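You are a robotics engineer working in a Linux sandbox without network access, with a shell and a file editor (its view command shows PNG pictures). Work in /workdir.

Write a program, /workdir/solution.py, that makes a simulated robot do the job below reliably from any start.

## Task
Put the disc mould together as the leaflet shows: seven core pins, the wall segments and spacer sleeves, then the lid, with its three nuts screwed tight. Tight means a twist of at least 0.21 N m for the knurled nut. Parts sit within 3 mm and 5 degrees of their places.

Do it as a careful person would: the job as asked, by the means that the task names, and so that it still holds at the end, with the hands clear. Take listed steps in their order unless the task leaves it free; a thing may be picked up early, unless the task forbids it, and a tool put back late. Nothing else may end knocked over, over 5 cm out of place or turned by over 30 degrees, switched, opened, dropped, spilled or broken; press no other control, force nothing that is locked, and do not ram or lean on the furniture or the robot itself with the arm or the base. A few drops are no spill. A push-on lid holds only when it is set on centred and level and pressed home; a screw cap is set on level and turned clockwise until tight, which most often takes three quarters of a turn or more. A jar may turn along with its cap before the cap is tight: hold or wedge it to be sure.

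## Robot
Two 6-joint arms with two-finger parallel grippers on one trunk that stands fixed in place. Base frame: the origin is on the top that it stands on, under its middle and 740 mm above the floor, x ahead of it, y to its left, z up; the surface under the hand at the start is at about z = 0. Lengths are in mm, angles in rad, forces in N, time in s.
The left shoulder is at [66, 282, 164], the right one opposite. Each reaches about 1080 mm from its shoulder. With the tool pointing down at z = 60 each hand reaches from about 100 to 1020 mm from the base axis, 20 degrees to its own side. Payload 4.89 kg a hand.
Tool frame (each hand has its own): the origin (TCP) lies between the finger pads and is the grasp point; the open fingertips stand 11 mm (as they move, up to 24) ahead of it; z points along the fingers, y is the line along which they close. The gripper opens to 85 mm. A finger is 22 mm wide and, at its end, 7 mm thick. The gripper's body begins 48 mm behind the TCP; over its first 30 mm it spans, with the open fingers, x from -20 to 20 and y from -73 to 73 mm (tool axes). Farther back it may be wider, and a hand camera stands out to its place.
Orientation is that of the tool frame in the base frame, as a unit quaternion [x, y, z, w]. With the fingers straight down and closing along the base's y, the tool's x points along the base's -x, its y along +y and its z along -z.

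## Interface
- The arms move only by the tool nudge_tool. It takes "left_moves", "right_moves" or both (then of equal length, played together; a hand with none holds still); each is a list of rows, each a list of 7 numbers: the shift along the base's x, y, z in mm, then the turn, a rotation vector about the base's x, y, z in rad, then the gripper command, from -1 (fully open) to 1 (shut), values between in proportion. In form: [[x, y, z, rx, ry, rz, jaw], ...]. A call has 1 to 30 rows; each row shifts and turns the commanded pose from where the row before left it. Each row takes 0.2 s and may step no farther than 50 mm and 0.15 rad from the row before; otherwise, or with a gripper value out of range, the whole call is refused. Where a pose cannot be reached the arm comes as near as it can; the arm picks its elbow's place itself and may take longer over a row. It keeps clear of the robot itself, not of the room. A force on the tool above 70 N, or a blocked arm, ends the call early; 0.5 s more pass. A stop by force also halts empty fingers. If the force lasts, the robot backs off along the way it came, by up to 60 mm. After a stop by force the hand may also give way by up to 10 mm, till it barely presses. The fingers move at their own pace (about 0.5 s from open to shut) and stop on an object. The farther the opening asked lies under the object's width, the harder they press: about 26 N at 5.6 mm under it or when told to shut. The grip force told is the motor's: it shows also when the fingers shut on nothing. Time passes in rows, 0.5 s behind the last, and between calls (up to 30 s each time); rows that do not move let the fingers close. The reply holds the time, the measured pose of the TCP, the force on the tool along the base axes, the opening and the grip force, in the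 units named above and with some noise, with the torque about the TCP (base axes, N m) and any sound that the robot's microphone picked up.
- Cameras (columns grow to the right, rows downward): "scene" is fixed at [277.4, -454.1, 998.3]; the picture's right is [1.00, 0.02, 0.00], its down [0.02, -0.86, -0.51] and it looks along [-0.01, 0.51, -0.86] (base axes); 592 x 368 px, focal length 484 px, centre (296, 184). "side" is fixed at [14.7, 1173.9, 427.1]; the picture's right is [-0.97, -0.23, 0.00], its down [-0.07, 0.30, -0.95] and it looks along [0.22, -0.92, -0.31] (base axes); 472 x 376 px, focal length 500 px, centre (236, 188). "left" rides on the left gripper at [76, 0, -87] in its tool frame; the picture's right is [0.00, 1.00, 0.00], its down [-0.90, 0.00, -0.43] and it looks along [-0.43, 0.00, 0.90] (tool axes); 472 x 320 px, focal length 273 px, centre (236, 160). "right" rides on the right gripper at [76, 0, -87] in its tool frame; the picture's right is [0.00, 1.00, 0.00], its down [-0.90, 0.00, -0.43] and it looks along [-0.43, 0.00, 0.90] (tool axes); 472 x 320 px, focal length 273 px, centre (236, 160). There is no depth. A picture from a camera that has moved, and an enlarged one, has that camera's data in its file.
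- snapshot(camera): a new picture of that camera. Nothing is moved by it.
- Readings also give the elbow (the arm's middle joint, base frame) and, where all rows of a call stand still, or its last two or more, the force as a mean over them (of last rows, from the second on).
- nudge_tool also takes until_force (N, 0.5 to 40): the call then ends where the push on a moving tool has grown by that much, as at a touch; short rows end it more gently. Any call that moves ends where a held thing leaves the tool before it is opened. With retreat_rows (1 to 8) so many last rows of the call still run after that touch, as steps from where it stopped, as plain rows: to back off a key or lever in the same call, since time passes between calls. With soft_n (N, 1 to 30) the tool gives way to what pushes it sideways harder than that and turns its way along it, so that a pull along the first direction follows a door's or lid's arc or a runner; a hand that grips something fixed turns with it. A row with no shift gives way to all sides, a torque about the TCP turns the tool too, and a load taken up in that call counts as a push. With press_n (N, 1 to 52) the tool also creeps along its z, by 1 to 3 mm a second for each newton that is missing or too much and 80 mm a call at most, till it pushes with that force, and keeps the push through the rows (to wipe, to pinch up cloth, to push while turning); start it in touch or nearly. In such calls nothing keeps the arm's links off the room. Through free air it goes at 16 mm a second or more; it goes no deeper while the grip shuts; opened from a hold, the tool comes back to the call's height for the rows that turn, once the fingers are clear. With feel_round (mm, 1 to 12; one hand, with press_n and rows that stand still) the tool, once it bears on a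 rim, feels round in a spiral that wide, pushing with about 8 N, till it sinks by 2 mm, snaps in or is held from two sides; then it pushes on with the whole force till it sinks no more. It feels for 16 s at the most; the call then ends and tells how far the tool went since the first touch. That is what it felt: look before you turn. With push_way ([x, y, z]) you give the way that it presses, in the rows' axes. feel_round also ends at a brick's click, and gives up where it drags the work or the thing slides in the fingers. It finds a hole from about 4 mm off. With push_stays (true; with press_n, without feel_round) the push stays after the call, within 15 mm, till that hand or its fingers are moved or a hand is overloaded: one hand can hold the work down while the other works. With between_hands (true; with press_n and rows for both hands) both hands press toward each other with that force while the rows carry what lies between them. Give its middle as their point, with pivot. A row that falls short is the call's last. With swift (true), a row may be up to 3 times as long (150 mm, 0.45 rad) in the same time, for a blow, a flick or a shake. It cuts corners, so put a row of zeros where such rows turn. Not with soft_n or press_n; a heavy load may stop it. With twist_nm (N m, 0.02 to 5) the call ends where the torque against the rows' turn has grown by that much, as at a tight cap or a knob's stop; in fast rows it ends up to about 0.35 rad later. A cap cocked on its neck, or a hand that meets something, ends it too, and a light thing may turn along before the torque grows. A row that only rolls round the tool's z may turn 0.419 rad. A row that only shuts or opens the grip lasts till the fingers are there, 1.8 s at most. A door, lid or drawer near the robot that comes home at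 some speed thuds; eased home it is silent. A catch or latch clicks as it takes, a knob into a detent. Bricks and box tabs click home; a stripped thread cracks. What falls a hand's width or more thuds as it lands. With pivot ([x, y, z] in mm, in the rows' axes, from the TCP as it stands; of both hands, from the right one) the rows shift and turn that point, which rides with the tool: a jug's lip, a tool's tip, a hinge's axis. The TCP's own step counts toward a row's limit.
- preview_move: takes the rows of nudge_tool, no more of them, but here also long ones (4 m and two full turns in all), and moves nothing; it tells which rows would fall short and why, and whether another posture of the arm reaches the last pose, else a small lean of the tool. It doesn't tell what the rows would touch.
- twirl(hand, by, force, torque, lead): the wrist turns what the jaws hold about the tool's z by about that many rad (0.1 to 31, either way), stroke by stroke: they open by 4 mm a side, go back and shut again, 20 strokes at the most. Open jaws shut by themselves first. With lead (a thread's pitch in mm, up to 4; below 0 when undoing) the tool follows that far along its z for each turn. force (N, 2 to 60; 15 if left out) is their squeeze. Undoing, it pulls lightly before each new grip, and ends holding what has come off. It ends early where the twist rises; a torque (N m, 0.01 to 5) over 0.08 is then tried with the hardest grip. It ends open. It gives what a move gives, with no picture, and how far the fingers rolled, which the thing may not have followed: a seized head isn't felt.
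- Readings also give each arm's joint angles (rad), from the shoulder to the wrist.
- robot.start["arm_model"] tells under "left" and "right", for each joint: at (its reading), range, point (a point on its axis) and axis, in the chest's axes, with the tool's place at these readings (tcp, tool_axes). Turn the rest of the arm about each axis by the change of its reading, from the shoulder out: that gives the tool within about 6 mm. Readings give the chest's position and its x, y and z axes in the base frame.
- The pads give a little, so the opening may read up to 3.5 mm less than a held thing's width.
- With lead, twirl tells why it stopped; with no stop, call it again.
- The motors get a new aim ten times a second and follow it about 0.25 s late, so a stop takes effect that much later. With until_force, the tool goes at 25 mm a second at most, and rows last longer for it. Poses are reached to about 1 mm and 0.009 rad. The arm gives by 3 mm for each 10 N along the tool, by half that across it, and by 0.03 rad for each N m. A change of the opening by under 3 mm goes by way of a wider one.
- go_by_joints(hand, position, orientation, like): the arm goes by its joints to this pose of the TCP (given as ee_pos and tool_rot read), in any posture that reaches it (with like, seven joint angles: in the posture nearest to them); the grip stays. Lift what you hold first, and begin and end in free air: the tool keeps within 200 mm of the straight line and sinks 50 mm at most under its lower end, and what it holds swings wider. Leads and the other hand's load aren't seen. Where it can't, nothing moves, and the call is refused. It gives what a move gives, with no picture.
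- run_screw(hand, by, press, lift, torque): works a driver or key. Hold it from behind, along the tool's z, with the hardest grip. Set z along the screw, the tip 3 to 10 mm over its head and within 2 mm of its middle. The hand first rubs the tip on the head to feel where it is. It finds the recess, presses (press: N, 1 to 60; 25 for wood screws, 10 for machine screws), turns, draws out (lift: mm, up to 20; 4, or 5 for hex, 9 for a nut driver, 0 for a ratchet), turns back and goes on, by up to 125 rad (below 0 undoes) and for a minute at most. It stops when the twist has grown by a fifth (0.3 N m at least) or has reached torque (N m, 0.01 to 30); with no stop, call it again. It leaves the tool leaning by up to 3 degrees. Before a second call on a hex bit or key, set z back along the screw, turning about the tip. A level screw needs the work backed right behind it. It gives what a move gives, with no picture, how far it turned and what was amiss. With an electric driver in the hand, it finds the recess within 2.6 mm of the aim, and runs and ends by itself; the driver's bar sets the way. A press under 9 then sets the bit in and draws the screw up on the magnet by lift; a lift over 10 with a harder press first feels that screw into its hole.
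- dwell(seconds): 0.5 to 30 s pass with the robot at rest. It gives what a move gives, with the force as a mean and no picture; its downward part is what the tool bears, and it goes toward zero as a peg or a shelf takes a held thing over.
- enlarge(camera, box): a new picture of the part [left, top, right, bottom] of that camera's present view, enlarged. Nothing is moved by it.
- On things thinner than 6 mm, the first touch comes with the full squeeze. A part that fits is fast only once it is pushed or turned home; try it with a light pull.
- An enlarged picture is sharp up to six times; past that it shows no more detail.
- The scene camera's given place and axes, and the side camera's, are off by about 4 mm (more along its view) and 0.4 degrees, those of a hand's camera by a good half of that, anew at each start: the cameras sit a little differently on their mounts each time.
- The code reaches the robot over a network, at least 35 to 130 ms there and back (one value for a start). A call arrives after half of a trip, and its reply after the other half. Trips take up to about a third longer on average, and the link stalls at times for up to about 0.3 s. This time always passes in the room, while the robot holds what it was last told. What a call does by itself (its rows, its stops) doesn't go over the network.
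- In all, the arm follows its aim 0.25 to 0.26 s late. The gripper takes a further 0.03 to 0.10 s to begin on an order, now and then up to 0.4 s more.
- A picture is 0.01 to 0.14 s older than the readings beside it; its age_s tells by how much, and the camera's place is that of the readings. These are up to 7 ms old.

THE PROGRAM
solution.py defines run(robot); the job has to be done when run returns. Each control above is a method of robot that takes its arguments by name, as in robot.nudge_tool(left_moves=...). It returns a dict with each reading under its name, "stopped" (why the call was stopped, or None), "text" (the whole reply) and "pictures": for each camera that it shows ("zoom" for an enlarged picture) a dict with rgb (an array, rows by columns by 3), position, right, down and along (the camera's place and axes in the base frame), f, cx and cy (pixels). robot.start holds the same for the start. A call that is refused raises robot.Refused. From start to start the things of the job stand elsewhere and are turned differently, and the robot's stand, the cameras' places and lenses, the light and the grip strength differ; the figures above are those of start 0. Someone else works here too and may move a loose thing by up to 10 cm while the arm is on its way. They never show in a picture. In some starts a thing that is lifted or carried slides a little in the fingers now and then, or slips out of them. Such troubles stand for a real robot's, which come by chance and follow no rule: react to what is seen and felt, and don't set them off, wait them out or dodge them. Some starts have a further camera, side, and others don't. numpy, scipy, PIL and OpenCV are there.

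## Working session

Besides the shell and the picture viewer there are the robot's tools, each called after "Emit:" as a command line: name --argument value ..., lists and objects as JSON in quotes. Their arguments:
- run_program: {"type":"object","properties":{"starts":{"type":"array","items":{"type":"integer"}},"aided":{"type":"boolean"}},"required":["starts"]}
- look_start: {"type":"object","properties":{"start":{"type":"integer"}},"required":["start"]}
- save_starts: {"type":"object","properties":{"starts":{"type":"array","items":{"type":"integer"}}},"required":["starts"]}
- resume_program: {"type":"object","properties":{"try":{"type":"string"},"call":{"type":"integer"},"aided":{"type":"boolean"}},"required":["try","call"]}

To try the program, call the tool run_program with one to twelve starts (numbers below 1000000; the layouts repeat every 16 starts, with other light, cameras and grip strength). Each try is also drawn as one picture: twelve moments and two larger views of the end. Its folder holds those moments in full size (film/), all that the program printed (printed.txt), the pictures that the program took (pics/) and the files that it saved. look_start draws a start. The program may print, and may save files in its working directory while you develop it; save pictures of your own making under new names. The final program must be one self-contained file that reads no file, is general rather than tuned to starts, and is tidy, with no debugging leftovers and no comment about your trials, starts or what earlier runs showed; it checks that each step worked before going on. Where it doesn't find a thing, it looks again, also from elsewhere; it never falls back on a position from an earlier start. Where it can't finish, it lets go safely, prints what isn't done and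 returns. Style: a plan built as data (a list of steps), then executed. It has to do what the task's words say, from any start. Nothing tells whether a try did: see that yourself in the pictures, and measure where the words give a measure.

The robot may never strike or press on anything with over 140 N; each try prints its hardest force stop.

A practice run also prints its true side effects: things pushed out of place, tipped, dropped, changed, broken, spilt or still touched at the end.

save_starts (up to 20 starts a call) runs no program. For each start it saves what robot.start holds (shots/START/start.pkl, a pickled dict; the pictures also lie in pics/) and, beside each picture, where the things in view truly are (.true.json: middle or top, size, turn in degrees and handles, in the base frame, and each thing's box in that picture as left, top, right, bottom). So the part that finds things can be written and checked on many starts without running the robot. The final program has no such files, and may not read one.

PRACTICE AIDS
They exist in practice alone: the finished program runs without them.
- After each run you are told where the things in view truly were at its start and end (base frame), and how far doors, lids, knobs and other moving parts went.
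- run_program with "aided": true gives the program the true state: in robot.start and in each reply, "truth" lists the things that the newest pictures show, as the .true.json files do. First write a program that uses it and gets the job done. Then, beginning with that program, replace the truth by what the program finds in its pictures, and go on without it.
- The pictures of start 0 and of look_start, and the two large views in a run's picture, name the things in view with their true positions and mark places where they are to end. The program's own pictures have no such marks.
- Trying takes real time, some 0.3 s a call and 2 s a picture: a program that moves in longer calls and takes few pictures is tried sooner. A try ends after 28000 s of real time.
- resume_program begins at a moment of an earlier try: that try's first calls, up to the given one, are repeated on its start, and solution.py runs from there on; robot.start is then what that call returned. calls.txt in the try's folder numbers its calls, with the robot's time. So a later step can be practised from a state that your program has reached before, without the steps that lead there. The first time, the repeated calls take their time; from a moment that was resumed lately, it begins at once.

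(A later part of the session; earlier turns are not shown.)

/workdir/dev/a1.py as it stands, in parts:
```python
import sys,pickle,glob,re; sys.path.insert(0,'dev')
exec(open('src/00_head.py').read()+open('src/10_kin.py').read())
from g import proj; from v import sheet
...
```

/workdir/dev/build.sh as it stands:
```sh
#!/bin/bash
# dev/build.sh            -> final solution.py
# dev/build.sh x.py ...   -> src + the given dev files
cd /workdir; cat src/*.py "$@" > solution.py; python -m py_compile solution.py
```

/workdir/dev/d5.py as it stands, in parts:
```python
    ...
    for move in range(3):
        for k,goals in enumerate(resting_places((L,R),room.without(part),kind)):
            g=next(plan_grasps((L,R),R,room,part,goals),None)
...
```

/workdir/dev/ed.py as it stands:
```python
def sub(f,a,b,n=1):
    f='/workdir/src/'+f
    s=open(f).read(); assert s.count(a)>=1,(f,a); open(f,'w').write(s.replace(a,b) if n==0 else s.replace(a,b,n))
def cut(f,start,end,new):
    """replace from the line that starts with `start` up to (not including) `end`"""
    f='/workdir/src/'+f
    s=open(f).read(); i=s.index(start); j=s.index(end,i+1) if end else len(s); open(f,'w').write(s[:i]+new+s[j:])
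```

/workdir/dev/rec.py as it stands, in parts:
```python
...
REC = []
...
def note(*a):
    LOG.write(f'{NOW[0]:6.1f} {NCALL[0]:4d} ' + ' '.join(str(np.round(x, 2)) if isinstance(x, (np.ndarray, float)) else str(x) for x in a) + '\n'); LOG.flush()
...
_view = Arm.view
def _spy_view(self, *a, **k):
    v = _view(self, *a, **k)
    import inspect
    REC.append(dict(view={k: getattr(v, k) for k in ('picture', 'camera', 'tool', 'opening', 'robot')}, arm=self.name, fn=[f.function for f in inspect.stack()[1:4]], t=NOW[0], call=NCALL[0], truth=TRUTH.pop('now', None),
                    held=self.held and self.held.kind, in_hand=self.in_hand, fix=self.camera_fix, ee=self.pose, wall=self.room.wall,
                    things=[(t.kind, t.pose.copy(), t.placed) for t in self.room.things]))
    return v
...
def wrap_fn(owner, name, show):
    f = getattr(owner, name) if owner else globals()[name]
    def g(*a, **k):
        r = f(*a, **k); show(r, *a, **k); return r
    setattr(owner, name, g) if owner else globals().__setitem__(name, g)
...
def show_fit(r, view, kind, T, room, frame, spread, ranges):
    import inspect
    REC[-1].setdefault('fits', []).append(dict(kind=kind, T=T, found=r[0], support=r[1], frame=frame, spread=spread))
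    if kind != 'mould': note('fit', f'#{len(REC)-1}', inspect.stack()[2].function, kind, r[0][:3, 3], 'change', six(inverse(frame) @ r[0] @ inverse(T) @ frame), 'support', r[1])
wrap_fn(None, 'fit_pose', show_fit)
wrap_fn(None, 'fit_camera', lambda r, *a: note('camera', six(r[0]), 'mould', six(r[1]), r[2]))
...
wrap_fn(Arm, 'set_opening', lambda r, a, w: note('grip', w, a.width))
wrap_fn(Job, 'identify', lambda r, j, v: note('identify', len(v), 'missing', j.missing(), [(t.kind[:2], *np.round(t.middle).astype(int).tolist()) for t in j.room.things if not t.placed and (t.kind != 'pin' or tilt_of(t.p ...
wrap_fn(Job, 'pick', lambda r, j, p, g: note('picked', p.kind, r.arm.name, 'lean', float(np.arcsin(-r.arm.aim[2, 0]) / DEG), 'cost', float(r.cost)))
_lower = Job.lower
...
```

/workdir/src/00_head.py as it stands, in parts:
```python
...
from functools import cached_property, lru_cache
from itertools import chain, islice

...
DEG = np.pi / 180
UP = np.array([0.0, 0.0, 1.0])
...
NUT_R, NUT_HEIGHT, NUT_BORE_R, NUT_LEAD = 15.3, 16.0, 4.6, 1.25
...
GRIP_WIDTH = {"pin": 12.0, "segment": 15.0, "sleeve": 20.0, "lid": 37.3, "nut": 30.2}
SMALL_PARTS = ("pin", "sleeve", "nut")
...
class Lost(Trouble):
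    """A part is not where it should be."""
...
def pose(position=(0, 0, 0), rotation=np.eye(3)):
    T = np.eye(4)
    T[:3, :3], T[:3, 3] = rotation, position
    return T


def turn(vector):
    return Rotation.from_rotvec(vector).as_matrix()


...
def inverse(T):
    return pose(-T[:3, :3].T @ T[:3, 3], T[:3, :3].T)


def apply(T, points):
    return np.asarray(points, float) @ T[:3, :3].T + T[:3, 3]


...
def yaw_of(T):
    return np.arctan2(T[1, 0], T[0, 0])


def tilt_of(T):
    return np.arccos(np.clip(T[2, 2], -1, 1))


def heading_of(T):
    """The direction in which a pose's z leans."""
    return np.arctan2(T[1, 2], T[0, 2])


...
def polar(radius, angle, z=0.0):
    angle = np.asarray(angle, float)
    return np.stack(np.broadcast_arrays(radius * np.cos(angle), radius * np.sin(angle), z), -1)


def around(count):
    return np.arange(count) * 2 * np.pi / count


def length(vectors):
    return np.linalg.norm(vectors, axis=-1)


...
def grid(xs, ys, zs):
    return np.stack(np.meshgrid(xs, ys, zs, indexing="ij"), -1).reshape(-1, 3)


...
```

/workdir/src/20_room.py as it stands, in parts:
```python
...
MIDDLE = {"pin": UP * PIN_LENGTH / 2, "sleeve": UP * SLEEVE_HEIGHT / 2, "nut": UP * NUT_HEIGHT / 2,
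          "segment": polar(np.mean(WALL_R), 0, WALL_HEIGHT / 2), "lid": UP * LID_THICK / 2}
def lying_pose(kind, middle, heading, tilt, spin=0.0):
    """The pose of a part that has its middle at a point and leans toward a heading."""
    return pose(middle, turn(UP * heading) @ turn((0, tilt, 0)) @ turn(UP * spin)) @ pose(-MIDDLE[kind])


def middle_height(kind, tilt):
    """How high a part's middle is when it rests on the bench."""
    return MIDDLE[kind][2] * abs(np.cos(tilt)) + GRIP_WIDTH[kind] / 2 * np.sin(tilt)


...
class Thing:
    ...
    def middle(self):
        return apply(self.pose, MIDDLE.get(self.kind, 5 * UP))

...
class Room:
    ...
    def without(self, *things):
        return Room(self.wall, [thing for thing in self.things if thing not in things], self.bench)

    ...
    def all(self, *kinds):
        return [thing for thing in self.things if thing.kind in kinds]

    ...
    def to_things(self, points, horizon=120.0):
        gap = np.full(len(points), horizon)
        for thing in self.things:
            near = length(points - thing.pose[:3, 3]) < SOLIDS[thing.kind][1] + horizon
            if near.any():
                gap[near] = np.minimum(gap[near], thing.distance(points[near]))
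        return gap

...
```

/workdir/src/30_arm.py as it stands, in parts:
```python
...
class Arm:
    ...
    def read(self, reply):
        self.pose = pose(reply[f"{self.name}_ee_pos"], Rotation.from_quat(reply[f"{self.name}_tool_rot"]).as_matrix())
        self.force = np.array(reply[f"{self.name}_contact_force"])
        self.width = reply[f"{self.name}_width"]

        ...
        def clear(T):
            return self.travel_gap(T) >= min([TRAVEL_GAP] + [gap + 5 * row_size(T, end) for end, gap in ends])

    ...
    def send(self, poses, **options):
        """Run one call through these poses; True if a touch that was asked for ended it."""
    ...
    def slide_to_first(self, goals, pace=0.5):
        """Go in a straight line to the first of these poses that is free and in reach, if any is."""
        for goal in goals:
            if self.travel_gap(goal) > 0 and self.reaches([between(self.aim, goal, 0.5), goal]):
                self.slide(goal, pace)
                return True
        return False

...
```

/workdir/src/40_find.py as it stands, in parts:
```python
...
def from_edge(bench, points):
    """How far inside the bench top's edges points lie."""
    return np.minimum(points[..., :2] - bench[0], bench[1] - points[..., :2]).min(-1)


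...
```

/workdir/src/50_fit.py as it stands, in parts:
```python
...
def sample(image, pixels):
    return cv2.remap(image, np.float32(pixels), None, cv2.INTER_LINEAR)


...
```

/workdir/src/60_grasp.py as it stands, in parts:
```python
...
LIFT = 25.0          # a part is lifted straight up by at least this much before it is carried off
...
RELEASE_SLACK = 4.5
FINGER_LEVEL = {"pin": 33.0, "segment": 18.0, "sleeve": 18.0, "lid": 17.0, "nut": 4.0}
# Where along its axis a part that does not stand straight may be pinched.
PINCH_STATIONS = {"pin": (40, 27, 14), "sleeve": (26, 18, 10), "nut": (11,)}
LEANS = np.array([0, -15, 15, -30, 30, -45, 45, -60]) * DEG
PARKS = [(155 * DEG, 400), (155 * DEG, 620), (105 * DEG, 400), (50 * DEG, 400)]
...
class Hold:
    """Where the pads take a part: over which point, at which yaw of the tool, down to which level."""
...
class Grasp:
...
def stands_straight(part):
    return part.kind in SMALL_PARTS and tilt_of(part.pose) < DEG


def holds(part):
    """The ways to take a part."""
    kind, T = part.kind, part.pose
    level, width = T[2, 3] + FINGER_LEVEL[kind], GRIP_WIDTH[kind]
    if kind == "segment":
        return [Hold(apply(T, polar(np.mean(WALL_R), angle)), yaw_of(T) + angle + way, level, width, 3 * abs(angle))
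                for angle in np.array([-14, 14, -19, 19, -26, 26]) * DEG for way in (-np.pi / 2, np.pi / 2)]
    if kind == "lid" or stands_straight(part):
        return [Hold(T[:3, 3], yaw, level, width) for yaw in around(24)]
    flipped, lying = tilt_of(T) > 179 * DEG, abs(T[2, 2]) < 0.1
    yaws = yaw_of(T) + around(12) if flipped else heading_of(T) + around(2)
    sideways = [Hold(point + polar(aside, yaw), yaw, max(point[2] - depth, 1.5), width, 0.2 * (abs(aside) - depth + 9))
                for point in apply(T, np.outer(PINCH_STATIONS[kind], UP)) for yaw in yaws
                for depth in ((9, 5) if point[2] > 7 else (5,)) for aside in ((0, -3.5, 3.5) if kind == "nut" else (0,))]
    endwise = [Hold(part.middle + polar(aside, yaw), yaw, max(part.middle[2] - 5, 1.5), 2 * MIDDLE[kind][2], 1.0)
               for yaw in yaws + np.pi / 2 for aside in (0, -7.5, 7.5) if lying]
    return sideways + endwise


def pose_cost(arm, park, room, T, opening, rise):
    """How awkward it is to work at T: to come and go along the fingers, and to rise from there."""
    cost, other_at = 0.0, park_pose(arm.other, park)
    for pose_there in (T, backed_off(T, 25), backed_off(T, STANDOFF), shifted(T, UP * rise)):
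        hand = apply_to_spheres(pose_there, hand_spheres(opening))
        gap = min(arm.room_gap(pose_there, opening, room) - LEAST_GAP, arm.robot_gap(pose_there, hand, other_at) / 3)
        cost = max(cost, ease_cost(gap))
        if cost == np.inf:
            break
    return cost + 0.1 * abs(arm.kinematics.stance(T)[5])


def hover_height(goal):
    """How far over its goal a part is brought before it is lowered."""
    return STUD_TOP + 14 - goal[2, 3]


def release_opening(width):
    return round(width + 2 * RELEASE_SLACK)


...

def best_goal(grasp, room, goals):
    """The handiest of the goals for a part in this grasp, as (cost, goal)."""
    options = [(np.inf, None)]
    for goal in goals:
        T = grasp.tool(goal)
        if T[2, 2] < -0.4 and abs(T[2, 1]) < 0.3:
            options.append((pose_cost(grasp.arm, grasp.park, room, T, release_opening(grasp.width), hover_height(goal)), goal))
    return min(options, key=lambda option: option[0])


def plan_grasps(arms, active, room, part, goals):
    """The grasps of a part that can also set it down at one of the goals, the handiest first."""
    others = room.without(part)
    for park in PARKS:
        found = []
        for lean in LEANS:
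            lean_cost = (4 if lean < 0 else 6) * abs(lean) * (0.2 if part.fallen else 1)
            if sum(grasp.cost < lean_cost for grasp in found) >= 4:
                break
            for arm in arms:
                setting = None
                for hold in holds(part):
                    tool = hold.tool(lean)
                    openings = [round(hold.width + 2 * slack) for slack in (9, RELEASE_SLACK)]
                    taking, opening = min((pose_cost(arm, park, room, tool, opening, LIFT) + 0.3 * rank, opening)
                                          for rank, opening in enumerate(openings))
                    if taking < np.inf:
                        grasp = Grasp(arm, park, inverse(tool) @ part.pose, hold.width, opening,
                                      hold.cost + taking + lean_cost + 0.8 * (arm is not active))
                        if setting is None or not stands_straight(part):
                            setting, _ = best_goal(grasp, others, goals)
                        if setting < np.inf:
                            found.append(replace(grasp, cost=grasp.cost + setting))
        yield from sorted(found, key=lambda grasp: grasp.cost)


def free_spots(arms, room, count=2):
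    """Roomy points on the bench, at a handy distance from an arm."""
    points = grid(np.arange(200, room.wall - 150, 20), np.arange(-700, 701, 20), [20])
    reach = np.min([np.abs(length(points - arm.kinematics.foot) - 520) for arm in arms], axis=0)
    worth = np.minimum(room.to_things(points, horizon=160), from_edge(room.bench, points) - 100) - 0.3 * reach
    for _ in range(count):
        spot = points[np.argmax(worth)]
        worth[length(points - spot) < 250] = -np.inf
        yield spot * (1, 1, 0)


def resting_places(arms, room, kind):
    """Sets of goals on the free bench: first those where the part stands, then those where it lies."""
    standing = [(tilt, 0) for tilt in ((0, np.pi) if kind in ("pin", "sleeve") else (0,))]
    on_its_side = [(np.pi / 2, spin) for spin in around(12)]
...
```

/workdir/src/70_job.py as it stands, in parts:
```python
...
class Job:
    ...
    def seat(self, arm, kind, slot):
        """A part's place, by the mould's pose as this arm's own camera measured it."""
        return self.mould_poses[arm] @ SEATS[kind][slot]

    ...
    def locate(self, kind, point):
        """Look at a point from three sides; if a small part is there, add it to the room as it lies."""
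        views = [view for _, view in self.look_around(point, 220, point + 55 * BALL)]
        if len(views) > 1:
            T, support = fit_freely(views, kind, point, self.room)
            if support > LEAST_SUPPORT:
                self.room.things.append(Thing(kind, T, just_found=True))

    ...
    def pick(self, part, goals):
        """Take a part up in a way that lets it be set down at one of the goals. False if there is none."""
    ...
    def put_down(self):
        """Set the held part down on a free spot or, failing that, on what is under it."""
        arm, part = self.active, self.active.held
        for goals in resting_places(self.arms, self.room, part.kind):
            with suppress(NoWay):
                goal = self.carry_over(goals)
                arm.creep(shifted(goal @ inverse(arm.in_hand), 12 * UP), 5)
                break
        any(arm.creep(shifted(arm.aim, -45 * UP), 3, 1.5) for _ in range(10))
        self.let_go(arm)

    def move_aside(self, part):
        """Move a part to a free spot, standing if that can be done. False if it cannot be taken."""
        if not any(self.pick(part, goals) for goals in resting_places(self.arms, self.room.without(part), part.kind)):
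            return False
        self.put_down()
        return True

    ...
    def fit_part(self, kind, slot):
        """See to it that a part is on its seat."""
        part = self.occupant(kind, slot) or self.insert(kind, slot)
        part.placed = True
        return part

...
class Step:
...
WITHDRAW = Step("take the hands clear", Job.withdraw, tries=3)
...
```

```bash
cd /workdir/dev && python - <<'E'
from ed import *
cut('60_grasp.py','    flipped, lying = ','def pose_cost','''    if tilt_of(T) > 179 * DEG:
        return [Hold(T[:3, 3] + polar(aside, yaw), yaw, part.middle[2] - NUT_HEIGHT / 2 + 1.5, width)
                for yaw in yaw_of(T) + around(12) for aside in (-3.5, 3.5)]
    yaws = heading_of(T) + around(2)
    sideways = [Hold(point, yaw, max(point[2] - depth, 1.5), width, cost)
                for point in apply(T, np.outer(PINCH_STATIONS[kind], UP)) for yaw in yaws for depth, cost in PINCH_DEPTHS[kind]]
    endwise = [Hold(part.middle + polar(aside, yaw), yaw, max(part.middle[2] - 5, 1.5), 2 * MIDDLE[kind][2], 1.0)
               for yaw in yaws + np.pi / 2 for aside in (0, -7.5, 7.5)]
    return sideways + endwise * bool(abs(T[2, 2]) < 0.1)


''')
sub('60_grasp.py','''# Where along its axis a part that does not stand straight may be pinched.
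PINCH_STATIONS = {"pin": (40, 27, 14), "sleeve": (26, 18, 10), "nut": (11,)}
''','''# For a part that leans or lies: where along its axis it may be pinched, and how far under the axis
# the fingertips may reach, each with a cost.
PINCH_STATIONS = {"pin": (36, 27, 18), "sleeve": (24, 18, 12), "nut": (11, 17.5)}
PINCH_DEPTHS = {"pin": ((9, 0), (4.4, 1)), "sleeve": ((7.5, 0),), "nut": ((11, 0),)}
''')
cut('60_grasp.py','def best_goal','def plan_grasps','''def within_wrist(in_hand, goals):
    """Those goals at which the fingers point down and close about level."""
    tools = np.array(goals) @ inverse(in_hand)
    return [goal for goal, T in zip(goals, tools) if T[2, 2] < -0.4 and abs(T[2, 1]) < 0.3]


def best_goal(grasp, room, goals):
    """The handiest of the goals for a part in this grasp, as (cost, goal)."""
    opening = release_opening(grasp.width)
    options = [(pose_cost(grasp.arm, grasp.park, room, grasp.tool(goal), opening, hover_height(goal)), goal)
               for goal in within_wrist(grasp.in_hand, goals)]
    return min([(np.inf, None)] + options, key=lambda option: option[0])


''')
cut('60_grasp.py','def plan_grasps',None,'''def plan_grasps(arms, active, room, part, goals):
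    """The grasps of a part that can also set it down at one of the goals, the handiest first."""
    others = room.without(part)
    for park in PARKS:
        found = []
        for lean, arm in product(LEANS, arms):
            least_cost = (4 if lean < 0 else 6) * abs(lean) * (0.2 if part.fallen else 1)
            if sum(grasp.cost < least_cost + 3 * part.fallen for grasp in found) >= 4:
                break
            setting = None
            for hold in holds(part):
                tool = hold.tool(lean)
                in_hand = inverse(tool) @ part.pose
                if setting == np.inf and stands_straight(part) or not within_wrist(in_hand, goals):
                    continue
                openings = [round(hold.width + 2 * slack) for slack in (9, RELEASE_SLACK)]
                taking, opening = min((pose_cost(arm, park, room, tool, opening, LIFT) + 0.3 * rank, opening)
                                      for rank, opening in enumerate(openings))
                grasp = Grasp(arm, park, in_hand, hold.width, opening, least_cost + hold.cost + taking + 0.8 * (arm is not active))
                if taking < np.inf and (setting is None or not stands_straight(part)):
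                    setting, _ = best_goal(grasp, others, goals)
                if taking < np.inf and setting < np.inf:
                    found.append(replace(grasp, cost=grasp.cost + setting))
        yield from sorted(found, key=lambda grasp: grasp.cost)


def free_spot(arm, room):
    """A roomy point on the bench at a handy distance from an arm."""
    points = grid(np.arange(200, room.wall - 150, 20), np.arange(-700, 701, 20), [20])
    roomy = np.minimum(room.to_things(points, horizon=150), from_edge(room.bench, points) - 100)
    handy = -0.3 * np.abs(length(points - arm.kinematics.foot) - 500) - 0.02 * np.abs(points[:, 1])
    return points[np.argmax(roomy + handy)] * (1, 1, 0)


def resting_places(arms, room, kind):
    """Sets of goals on the free bench: first those where the part stands, then those where it lies."""
    standing = [(tilt, 0) for tilt in ((0, np.pi) if kind in ("pin", "sleeve") else (0,))]
    on_its_side = [(np.pi / 2, spin) for spin in around(12)]
    spots = [free_spot(arm, room) for arm in arms]
    for attitudes, spot in product((standing, on_its_side) if kind in SMALL_PARTS else (standing,), spots):
        yield [lying_pose(kind, spot + UP * middle_height(kind, tilt), heading, tilt, spin)
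               for tilt, spin in attitudes for heading in around(12)]
''')
sub('00_head.py','chain, islice','chain, islice, product')
sub('70_job.py','for goals in resting_places(self.arms, self.room, part.kind):','for goals in resting_places((arm, arm.other), self.room, part.kind):')
sub('70_job.py','''        if not any(self.pick(part, goals) for goals in resting_places(self.arms, self.room.without(part), part.kind)):''','''        arms = sorted(self.arms, key=lambda arm: length(arm.kinematics.foot - part.middle))
        if not any(self.pick(part, goals) for goals in resting_places(arms, self.room.without(part), part.kind)):''')
E
sed -i 's/resting_places((L,R),/resting_places((L,R) if part.middle[1]>0 else (R,L),/' d5.py
export OMP_NUM_THREADS=1 OPENBLAS_NUM_THREADS=1; (timeout 560 python d5.py 1 0 1 5 9 > /tmp/o1 2>&1 & timeout 560 python d5.py 2 10 12 14 3 > /tmp/o2 2>&1; wait); cat /tmp/o1 /tmp/o2
```

```text
0 pin t90 [ 250. -114.   26.] | set0 r w12 30>-60 c4.3 at[ 520. -280.] 2s
0 pin t40 [ 255. -100.   38.] | set0 l w12 -0>40 c1.0 at[ 520. -280.] 1s
0 sleeve t90 [193. -20.  10.] | set0 r w20 30>-60 c2.3 at[ 520. -280.] 2s
0 nut t180 [209. 288.   8.] | set2 l w30 30>-60 c3.6 at[504. 687.] | set0 l w30 30>-60 c3.1 at[500. 680.] 6s
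0 nut t90 [210. 365.  15.] | set1 r w30 30>-60 c5.4 at[ 520. -280.] 2s
1 pin t90 [ 194. -175.    6.] | set0 r w12 30>-60 c2.6 at[ 540. -540.] 3s
1 pin t40 [ 205. -388.   38.] | set0 r w12 -30>10 c1.6 at[ 540. -540.] 2s
1 sleeve t90 [ 292. -560.   10.] | set0 r w20 30>-60 c1.9 at[ 540. -540.] 1s
1 nut t180 [155. 156.   8.] | set2 r w30 30>-60 c2.9 at[512. 400.] | set2 l w30 -0>-0 c1.9 at[512. 400.] | set2 l w30 -0>-0 c1.9 at[512. 400.] 13s
1 nut t90 [112. -80.  15.] | set1 l w30 -45>45 c3.2 at[520. 400.] 1s
5 pin t90 [ 240. -388.   26.] | set2 r w54 -15>15 c2.2 at[ 540. -273.] | set0 r w12 30>-60 c2.6 at[ 540. -300.] 11s
5 pin t40 [ 255. -262.   38.] | set0 l w12 0>40 c2.2 at[ 540. -300.] 1s
5 sleeve t90 [ 183. -366.   10.] | set1 l w20 30>-60 c2.5 at[560. 420.] 4s
5 nut t180 [123. 214.   8.] | set2 r w30 -45>45 c2.8 at[556. 413.] | set0 l w30 -45>45 c3.3 at[560. 420.] 6s
5 nut t90 [359. 156.  15.] | set0 l w30 -45>45 c3.3 at[560. 420.] 1s
9 pin t90 [ 245. -506.   26.] | set2 r w54 -30>-0 c1.6 at[177.  54.] | set0 l w12 30>-60 c3.3 at[560. 260.] 13s
9 pin t40 [ 255. -614.   38.] | set0 r w12 0>-40 c0.1 at[200.  40.] 2s
9 sleeve t90 [ 433. -509.   10.] | set2 r w36 -0>-0 c1.6 at[184.  49.] | set0 l w20 -45>45 c2.5 at[560. 260.] 8s
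9 nut t180 [214. 167.   8.] | set2 r w30 -45>45 c2.9 at[552. 260.] | set2 l w30 -0>-0 c1.9 at[552. 260.] | set2 l w30 -0>-0 c1.9 at[552. 260.] 15s
9 nut t90 [ 210. -385.   15.] | set2 l w30 -0>-0 c2.3 at[204.  33.] | set0 r w30 -45>45 c2.5 at[560. 260.] 6s
10 pin t90 [ 239. -236.   26.] | set2 r w54 -15>15 c1.7 at[ 540. -367.] | set0 r w12 30>-60 c2.6 at[ 540. -340.] 16s
10 pin t40 [ 255. -376.   38.] | set0 l w12 -0>40 c1.1 at[ 540. -340.] 1s
10 sleeve t90 [ 379. -278.   10.] | set0 r w20 -45>45 c1.7 at[ 540. -340.] 2s
10 nut t180 [104. 103.   8.] | set2 r w30 -45>45 c2.8 at[556. 453.] | set0 l w30 -45>45 c3.3 at[560. 460.] 6s
10 nut t90 [ 96. 292.  15.] | set0 l w30 30>-60 c3.3 at[560. 460.] 1s
12 pin t90 [ 206. -240.    6.] | set0 r w12 30>-60 c4.8 at[ 580. -340.] 1s
12 pin t40 [255. -36.  38.] | set0 l w12 -0>40 c0.8 at[ 580. -340.] 1s
12 sleeve t90 [ 576. -129.   10.] | set0 r w20 -45>45 c2.1 at[ 480. -160.] 2s
12 nut t180 [202. 257.   8.] | set2 l w30 30>-60 c3.6 at[600. 628.] | set0 l w30 30>-60 c3.2 at[600. 620.] 6s
12 nut t90 [237. 153.  15.] | set0 l w30 -60>30 c4.1 at[600. 620.] 1s
14 pin t90 [ 284. -271.    6.] | set2 r w54 -15>15 c1.9 at[ 520. -347.] | set0 r w12 30>-60 c2.6 at[ 520. -320.] 14s
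14 pin t40 [ 255. -112.   38.] | set0 l w12 0>40 c0.9 at[ 520. -320.] 1s
14 sleeve t90 [ 188. -155.   10.] | set0 r w20 30>-60 c1.8 at[ 520. -320.] 2s
14 nut t180 [159. 271.   8.] | set2 l w30 30>-60 c3.6 at[544. 607.] | set0 l w30 30>-60 c3.1 at[540. 600.] 5s
14 nut t90 [118. 334.  15.] NONE 6s
3 pin t90 [ 202. -338.   26.] | set1 l w12 30>-60 c5.5 at[500. 460.] 3s
3 pin t40 [ 207. -335.   38.] | set0 l w12 -0>40 c1.1 at[ 560. -380.] 1s
3 sleeve t90 [ 287. -238.   10.] | set0 l w20 30>-60 c3.5 at[ 560. -380.] 1s
3 nut t180 [170. 129.   8.] | set2 r w30 -45>45 c2.8 at[496. 453.] | set0 l w30 -60>30 c3.3 at[500. 460.] 7s
3 nut t90 [ 56. 168.  15.] | set0 l w30 30>-60 c3.2 at[500. 460.] 1s
```

```bash
cd /workdir/dev && python - <<'E'
from ed import *
cut('60_grasp.py','def resting_places',None,'''def resting_places(arms, room, kind):
    """Sets of goals on the free bench: first those where the part stands, then those where it lies
    across the arm's reach, so that the hand can come at it from either end."""
    standing, lying = [], []
    for arm in arms:
        spot = free_spot(arm, room)
        outward = np.arctan2(*(spot - arm.kinematics.foot)[1::-1])
        standing.append([lying_pose(kind, spot + UP * MIDDLE[kind][2], heading, tilt) for heading in around(12)
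                         for tilt in ((0, np.pi) if kind in ("pin", "sleeve") else (0,))])
        lying.append([lying_pose(kind, spot + UP * GRIP_WIDTH[kind] / 2, outward + heading * DEG, np.pi / 2, spin)
                      for heading in (-90, -70, 70, 90) for spin in around(12)])
    return standing + lying * (kind in SMALL_PARTS)
''')
s=open('rec.py').read()
s=s.replace("lambda r, j, v: note('identify'","lambda r, j, v, *k: note('identify'")
s=s.replace("""note('picked', p.kind, r.arm.name, 'lean', float(np.arcsin(-r.arm.aim[2, 0]) / DEG), 'cost', float(r.cost)))""","""note('picked', p.kind, j.active.name, 'lean', float(np.arcsin(-j.active.aim[2, 0]) / DEG), 'cost', float(j.grasp.cost), 'w', j.grasp.width) if r else note('no pick', p.kind, p.middle))
NAME = {'pin': 'core pin', 'segment': 'wall segment', 'sleeve': 'spacer sleeve', 'lid': 'mould lid', 'nut': 'knurled nut'}
def nearest_truth(kind, point, back=3):
    ts = [t for r in REC[-back:] for t in r['truth'] or [] if t['name'] == NAME[kind]]
    t = min(ts, key=lambda t: length(np.array(t['centre']) - point), default=None)
    return t and f"truth {t['centre']} t{t['tilt']}"
def show_free(r, views, kind, point, room):
    REC[-1]['free'] = dict(kind=kind, point=point, n=len(views), found=r[0], support=r[1])
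    note('FREE', f'#{len(REC)-1}', kind, len(views), 'at', point, 'support', r[1], *(() if r[0] is None else (Thing(kind, r[0]).middle, 'tilt', tilt_of(r[0]) / DEG)), nearest_truth(kind, point))
wrap_fn(None, 'fit_freely', show_free)
wrap_fn(Job, 'leads', lambda r, j, v, kind, near, scope: note('LEADS', f'#{len(REC)-1}', kind, len(v), 'near', near, [p.tolist() for p in r]))
wrap_fn(Job, 'let_go', lambda r, j, a: note('let go', j.room.things[-1].kind, j.room.things[-1].middle, 'tilt', tilt_of(j.room.things[-1].pose) / DEG, 'lean', float(np.arcsin(-a.aim[2, 0]) / DEG)))""")
s=s.replace("'support', r[1])\nwrap_fn(None, 'fit_pose'","'support', r[1], nearest_truth(kind, Thing(kind, r[0]).middle, 1) or '')\nwrap_fn(None, 'fit_pose'")
s=s.replace("def _spy_view(self, *a, **k):","def _spy_view(self, *a, **k):")
open('rec.py','w').write(s)
E
cat > t_chaos.py <<'E'


# ---- dev: deliberate drops inside the real steps
import random
DROPS = []
_pick2 = Job.pick
def _drop_pick(job, part, goals):
    r = _pick2(job, part, goals)
    if r and part.kind in DROPS:
        DROPS.remove(part.kind); arm = job.active
        axis = arm.aim[:3, 1]
        tip = random.choice((-1, -1, 1)) * random.uniform(*{'nut': (40, 60), 'pin': (0, 40), 'sleeve': (25, 50)}.get(part.kind, (0, 5))) * DEG
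        down = random.uniform(0, 25) if part.kind != 'nut' else -random.uniform(0, 30)
        arm.slide_to_first([pose(arm.aim[:3, 3] - UP * down, turn(axis * t) @ arm.aim[:3, :3]) for t in (tip, -tip, tip / 2, -tip / 2)])
        arm.held = None; arm.opening = release_opening(arm.grip_width) + 12
        spin = axis * np.sign(tip) * 0.12 * (part.kind == 'nut')
        note('DROP', part.kind, tip / DEG, part.middle)
        arm.send([pose(arm.aim[:3, 3] + UP * 4 * i, turn(spin * min(i, 2)) @ arm.aim[:3, :3]) for i in range(1, 5)])
        raise Lost(part, 'was dropped on purpose')
    return r
Job.pick = _drop_pick
def dropped_fit(job, kind, slot, armed):
    if armed: DROPS.append(kind); armed.clear()
    job.fit_part(kind, slot)
def probe(job):
    for kind, point in random.sample([('pin', job.seat(job.active, 'pin', 3)[:3, 3] + UP * 27), ('sleeve', job.seat(job.active, 'sleeve', 1)[:3, 3] + UP * 18),
                        ('nut', job.seat(job.active, 'nut', 2)[:3, 3] + UP * 8), ('pin', job.room.all('rack')[0].pose[:3, 3] + UP * 30)], 1):
        n = len(job.room.things); note('PROBE', kind); job.locate(kind, point); del job.room.things[n:]
PLAN = PLAN[:2] + [Step(f'drop {k}', dropped_fit, (k, s, [1]), 4) for k, s in (('pin', 0), ('pin', 1), ('sleeve', 0), ('nut', 1), ('nut', 2))] + [Step('probe', probe, (), 1)]
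_carry2 = carry_out
def carry_out(job, step):
    return _carry2(job, step) or (step.aim[:4] == 'drop' and _carry2(job, WITHDRAW))
E
export OMP_NUM_THREADS=1 OPENBLAS_NUM_THREADS=1; sed -i "s/for kind,tilt in ((.*/for kind,tilt in (('nut',180),('pin',90)):/" d5.py; (timeout 560 python d5.py 1 0 1 5 9 > /tmp/o1 2>&1 & timeout 560 python d5.py 2 10 12 14 3 > /tmp/o2 2>&1; wait); cat /tmp/o1 /tmp/o2; ./build.sh dev/rec.py dev/t_chaos.py
```

```text
0 nut t180 [385. 619.   8.] | set2 l w30 30>-60 c3.5 at[496. 687.] | set0 l w30 30>-60 c3.2 at[500. 680.] 3s
0 pin t90 [ 250. -114.   26.] | set0 r w12 30>-60 c4.3 at[ 520. -280.] 1s
1 nut t180 [174. 136.   8.] | set2 r w30 -45>45 c2.9 at[517. 393.] | set0 l w30 -45>45 c3.3 at[520. 400.] 5s
1 pin t90 [ 205. -472.   26.] | set0 r w12 -45>45 c3.4 at[ 540. -540.] 1s
5 nut t180 [ 75. 151.   8.] | set2 r w30 -45>45 c2.9 at[557. 412.] | set0 l w30 -45>45 c3.3 at[560. 420.] 4s
5 pin t90 [ 242. -180.   26.] | set0 r w12 30>-60 c3.1 at[ 540. -300.] 3s
9 nut t180 [278. 121.   8.] | set2 r w30 -45>45 c2.9 at[558. 252.] | set0 l w30 30>-60 c3.3 at[560. 260.] 5s
9 pin t90 [ 316. -481.    6.] | set0 r w12 30>-60 c2.7 at[200.  40.] 1s
10 nut t180 [ 83. 264.   8.] | set2 r w30 -45>45 c2.9 at[558. 452.] | set0 l w30 30>-60 c3.3 at[560. 460.] 4s
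10 pin t90 [ 309. -342.    6.] | set0 r w12 30>-60 c2.7 at[ 540. -340.] 2s
12 nut t180 [244. 253.   8.] | set2 l w30 30>-60 c3.6 at[597. 628.] | set0 l w30 30>-60 c3.2 at[600. 620.] 4s
12 pin t90 [ 246. -274.   26.] | set0 r w12 -45>45 c3.4 at[ 580. -340.] 2s
14 nut t180 [138. 331.   8.] | set2 l w30 30>-60 c3.7 at[537. 607.] | set0 l w30 30>-60 c3.2 at[540. 600.] 3s
14 pin t90 [ 206. -240.    6.] | set0 r w12 30>-60 c4.8 at[ 520. -320.] 1s
3 nut t180 [306. 210.   8.] | set2 l w30 30>-60 c3.6 at[499. 468.] | set0 l w30 30>-60 c3.2 at[500. 460.] 5s
3 pin t90 [ 213. -364.   26.] | set0 r w12 -45>45 c4.1 at[ 560. -380.] 1s
```

```bash
cd /workdir && dev/build.sh dev/rec.py dev/t_chaos.py && wc -l solution.py
ls runs | tail -3
```

```text
1894 solution.py
013_start4
013_start6
013_start8
```

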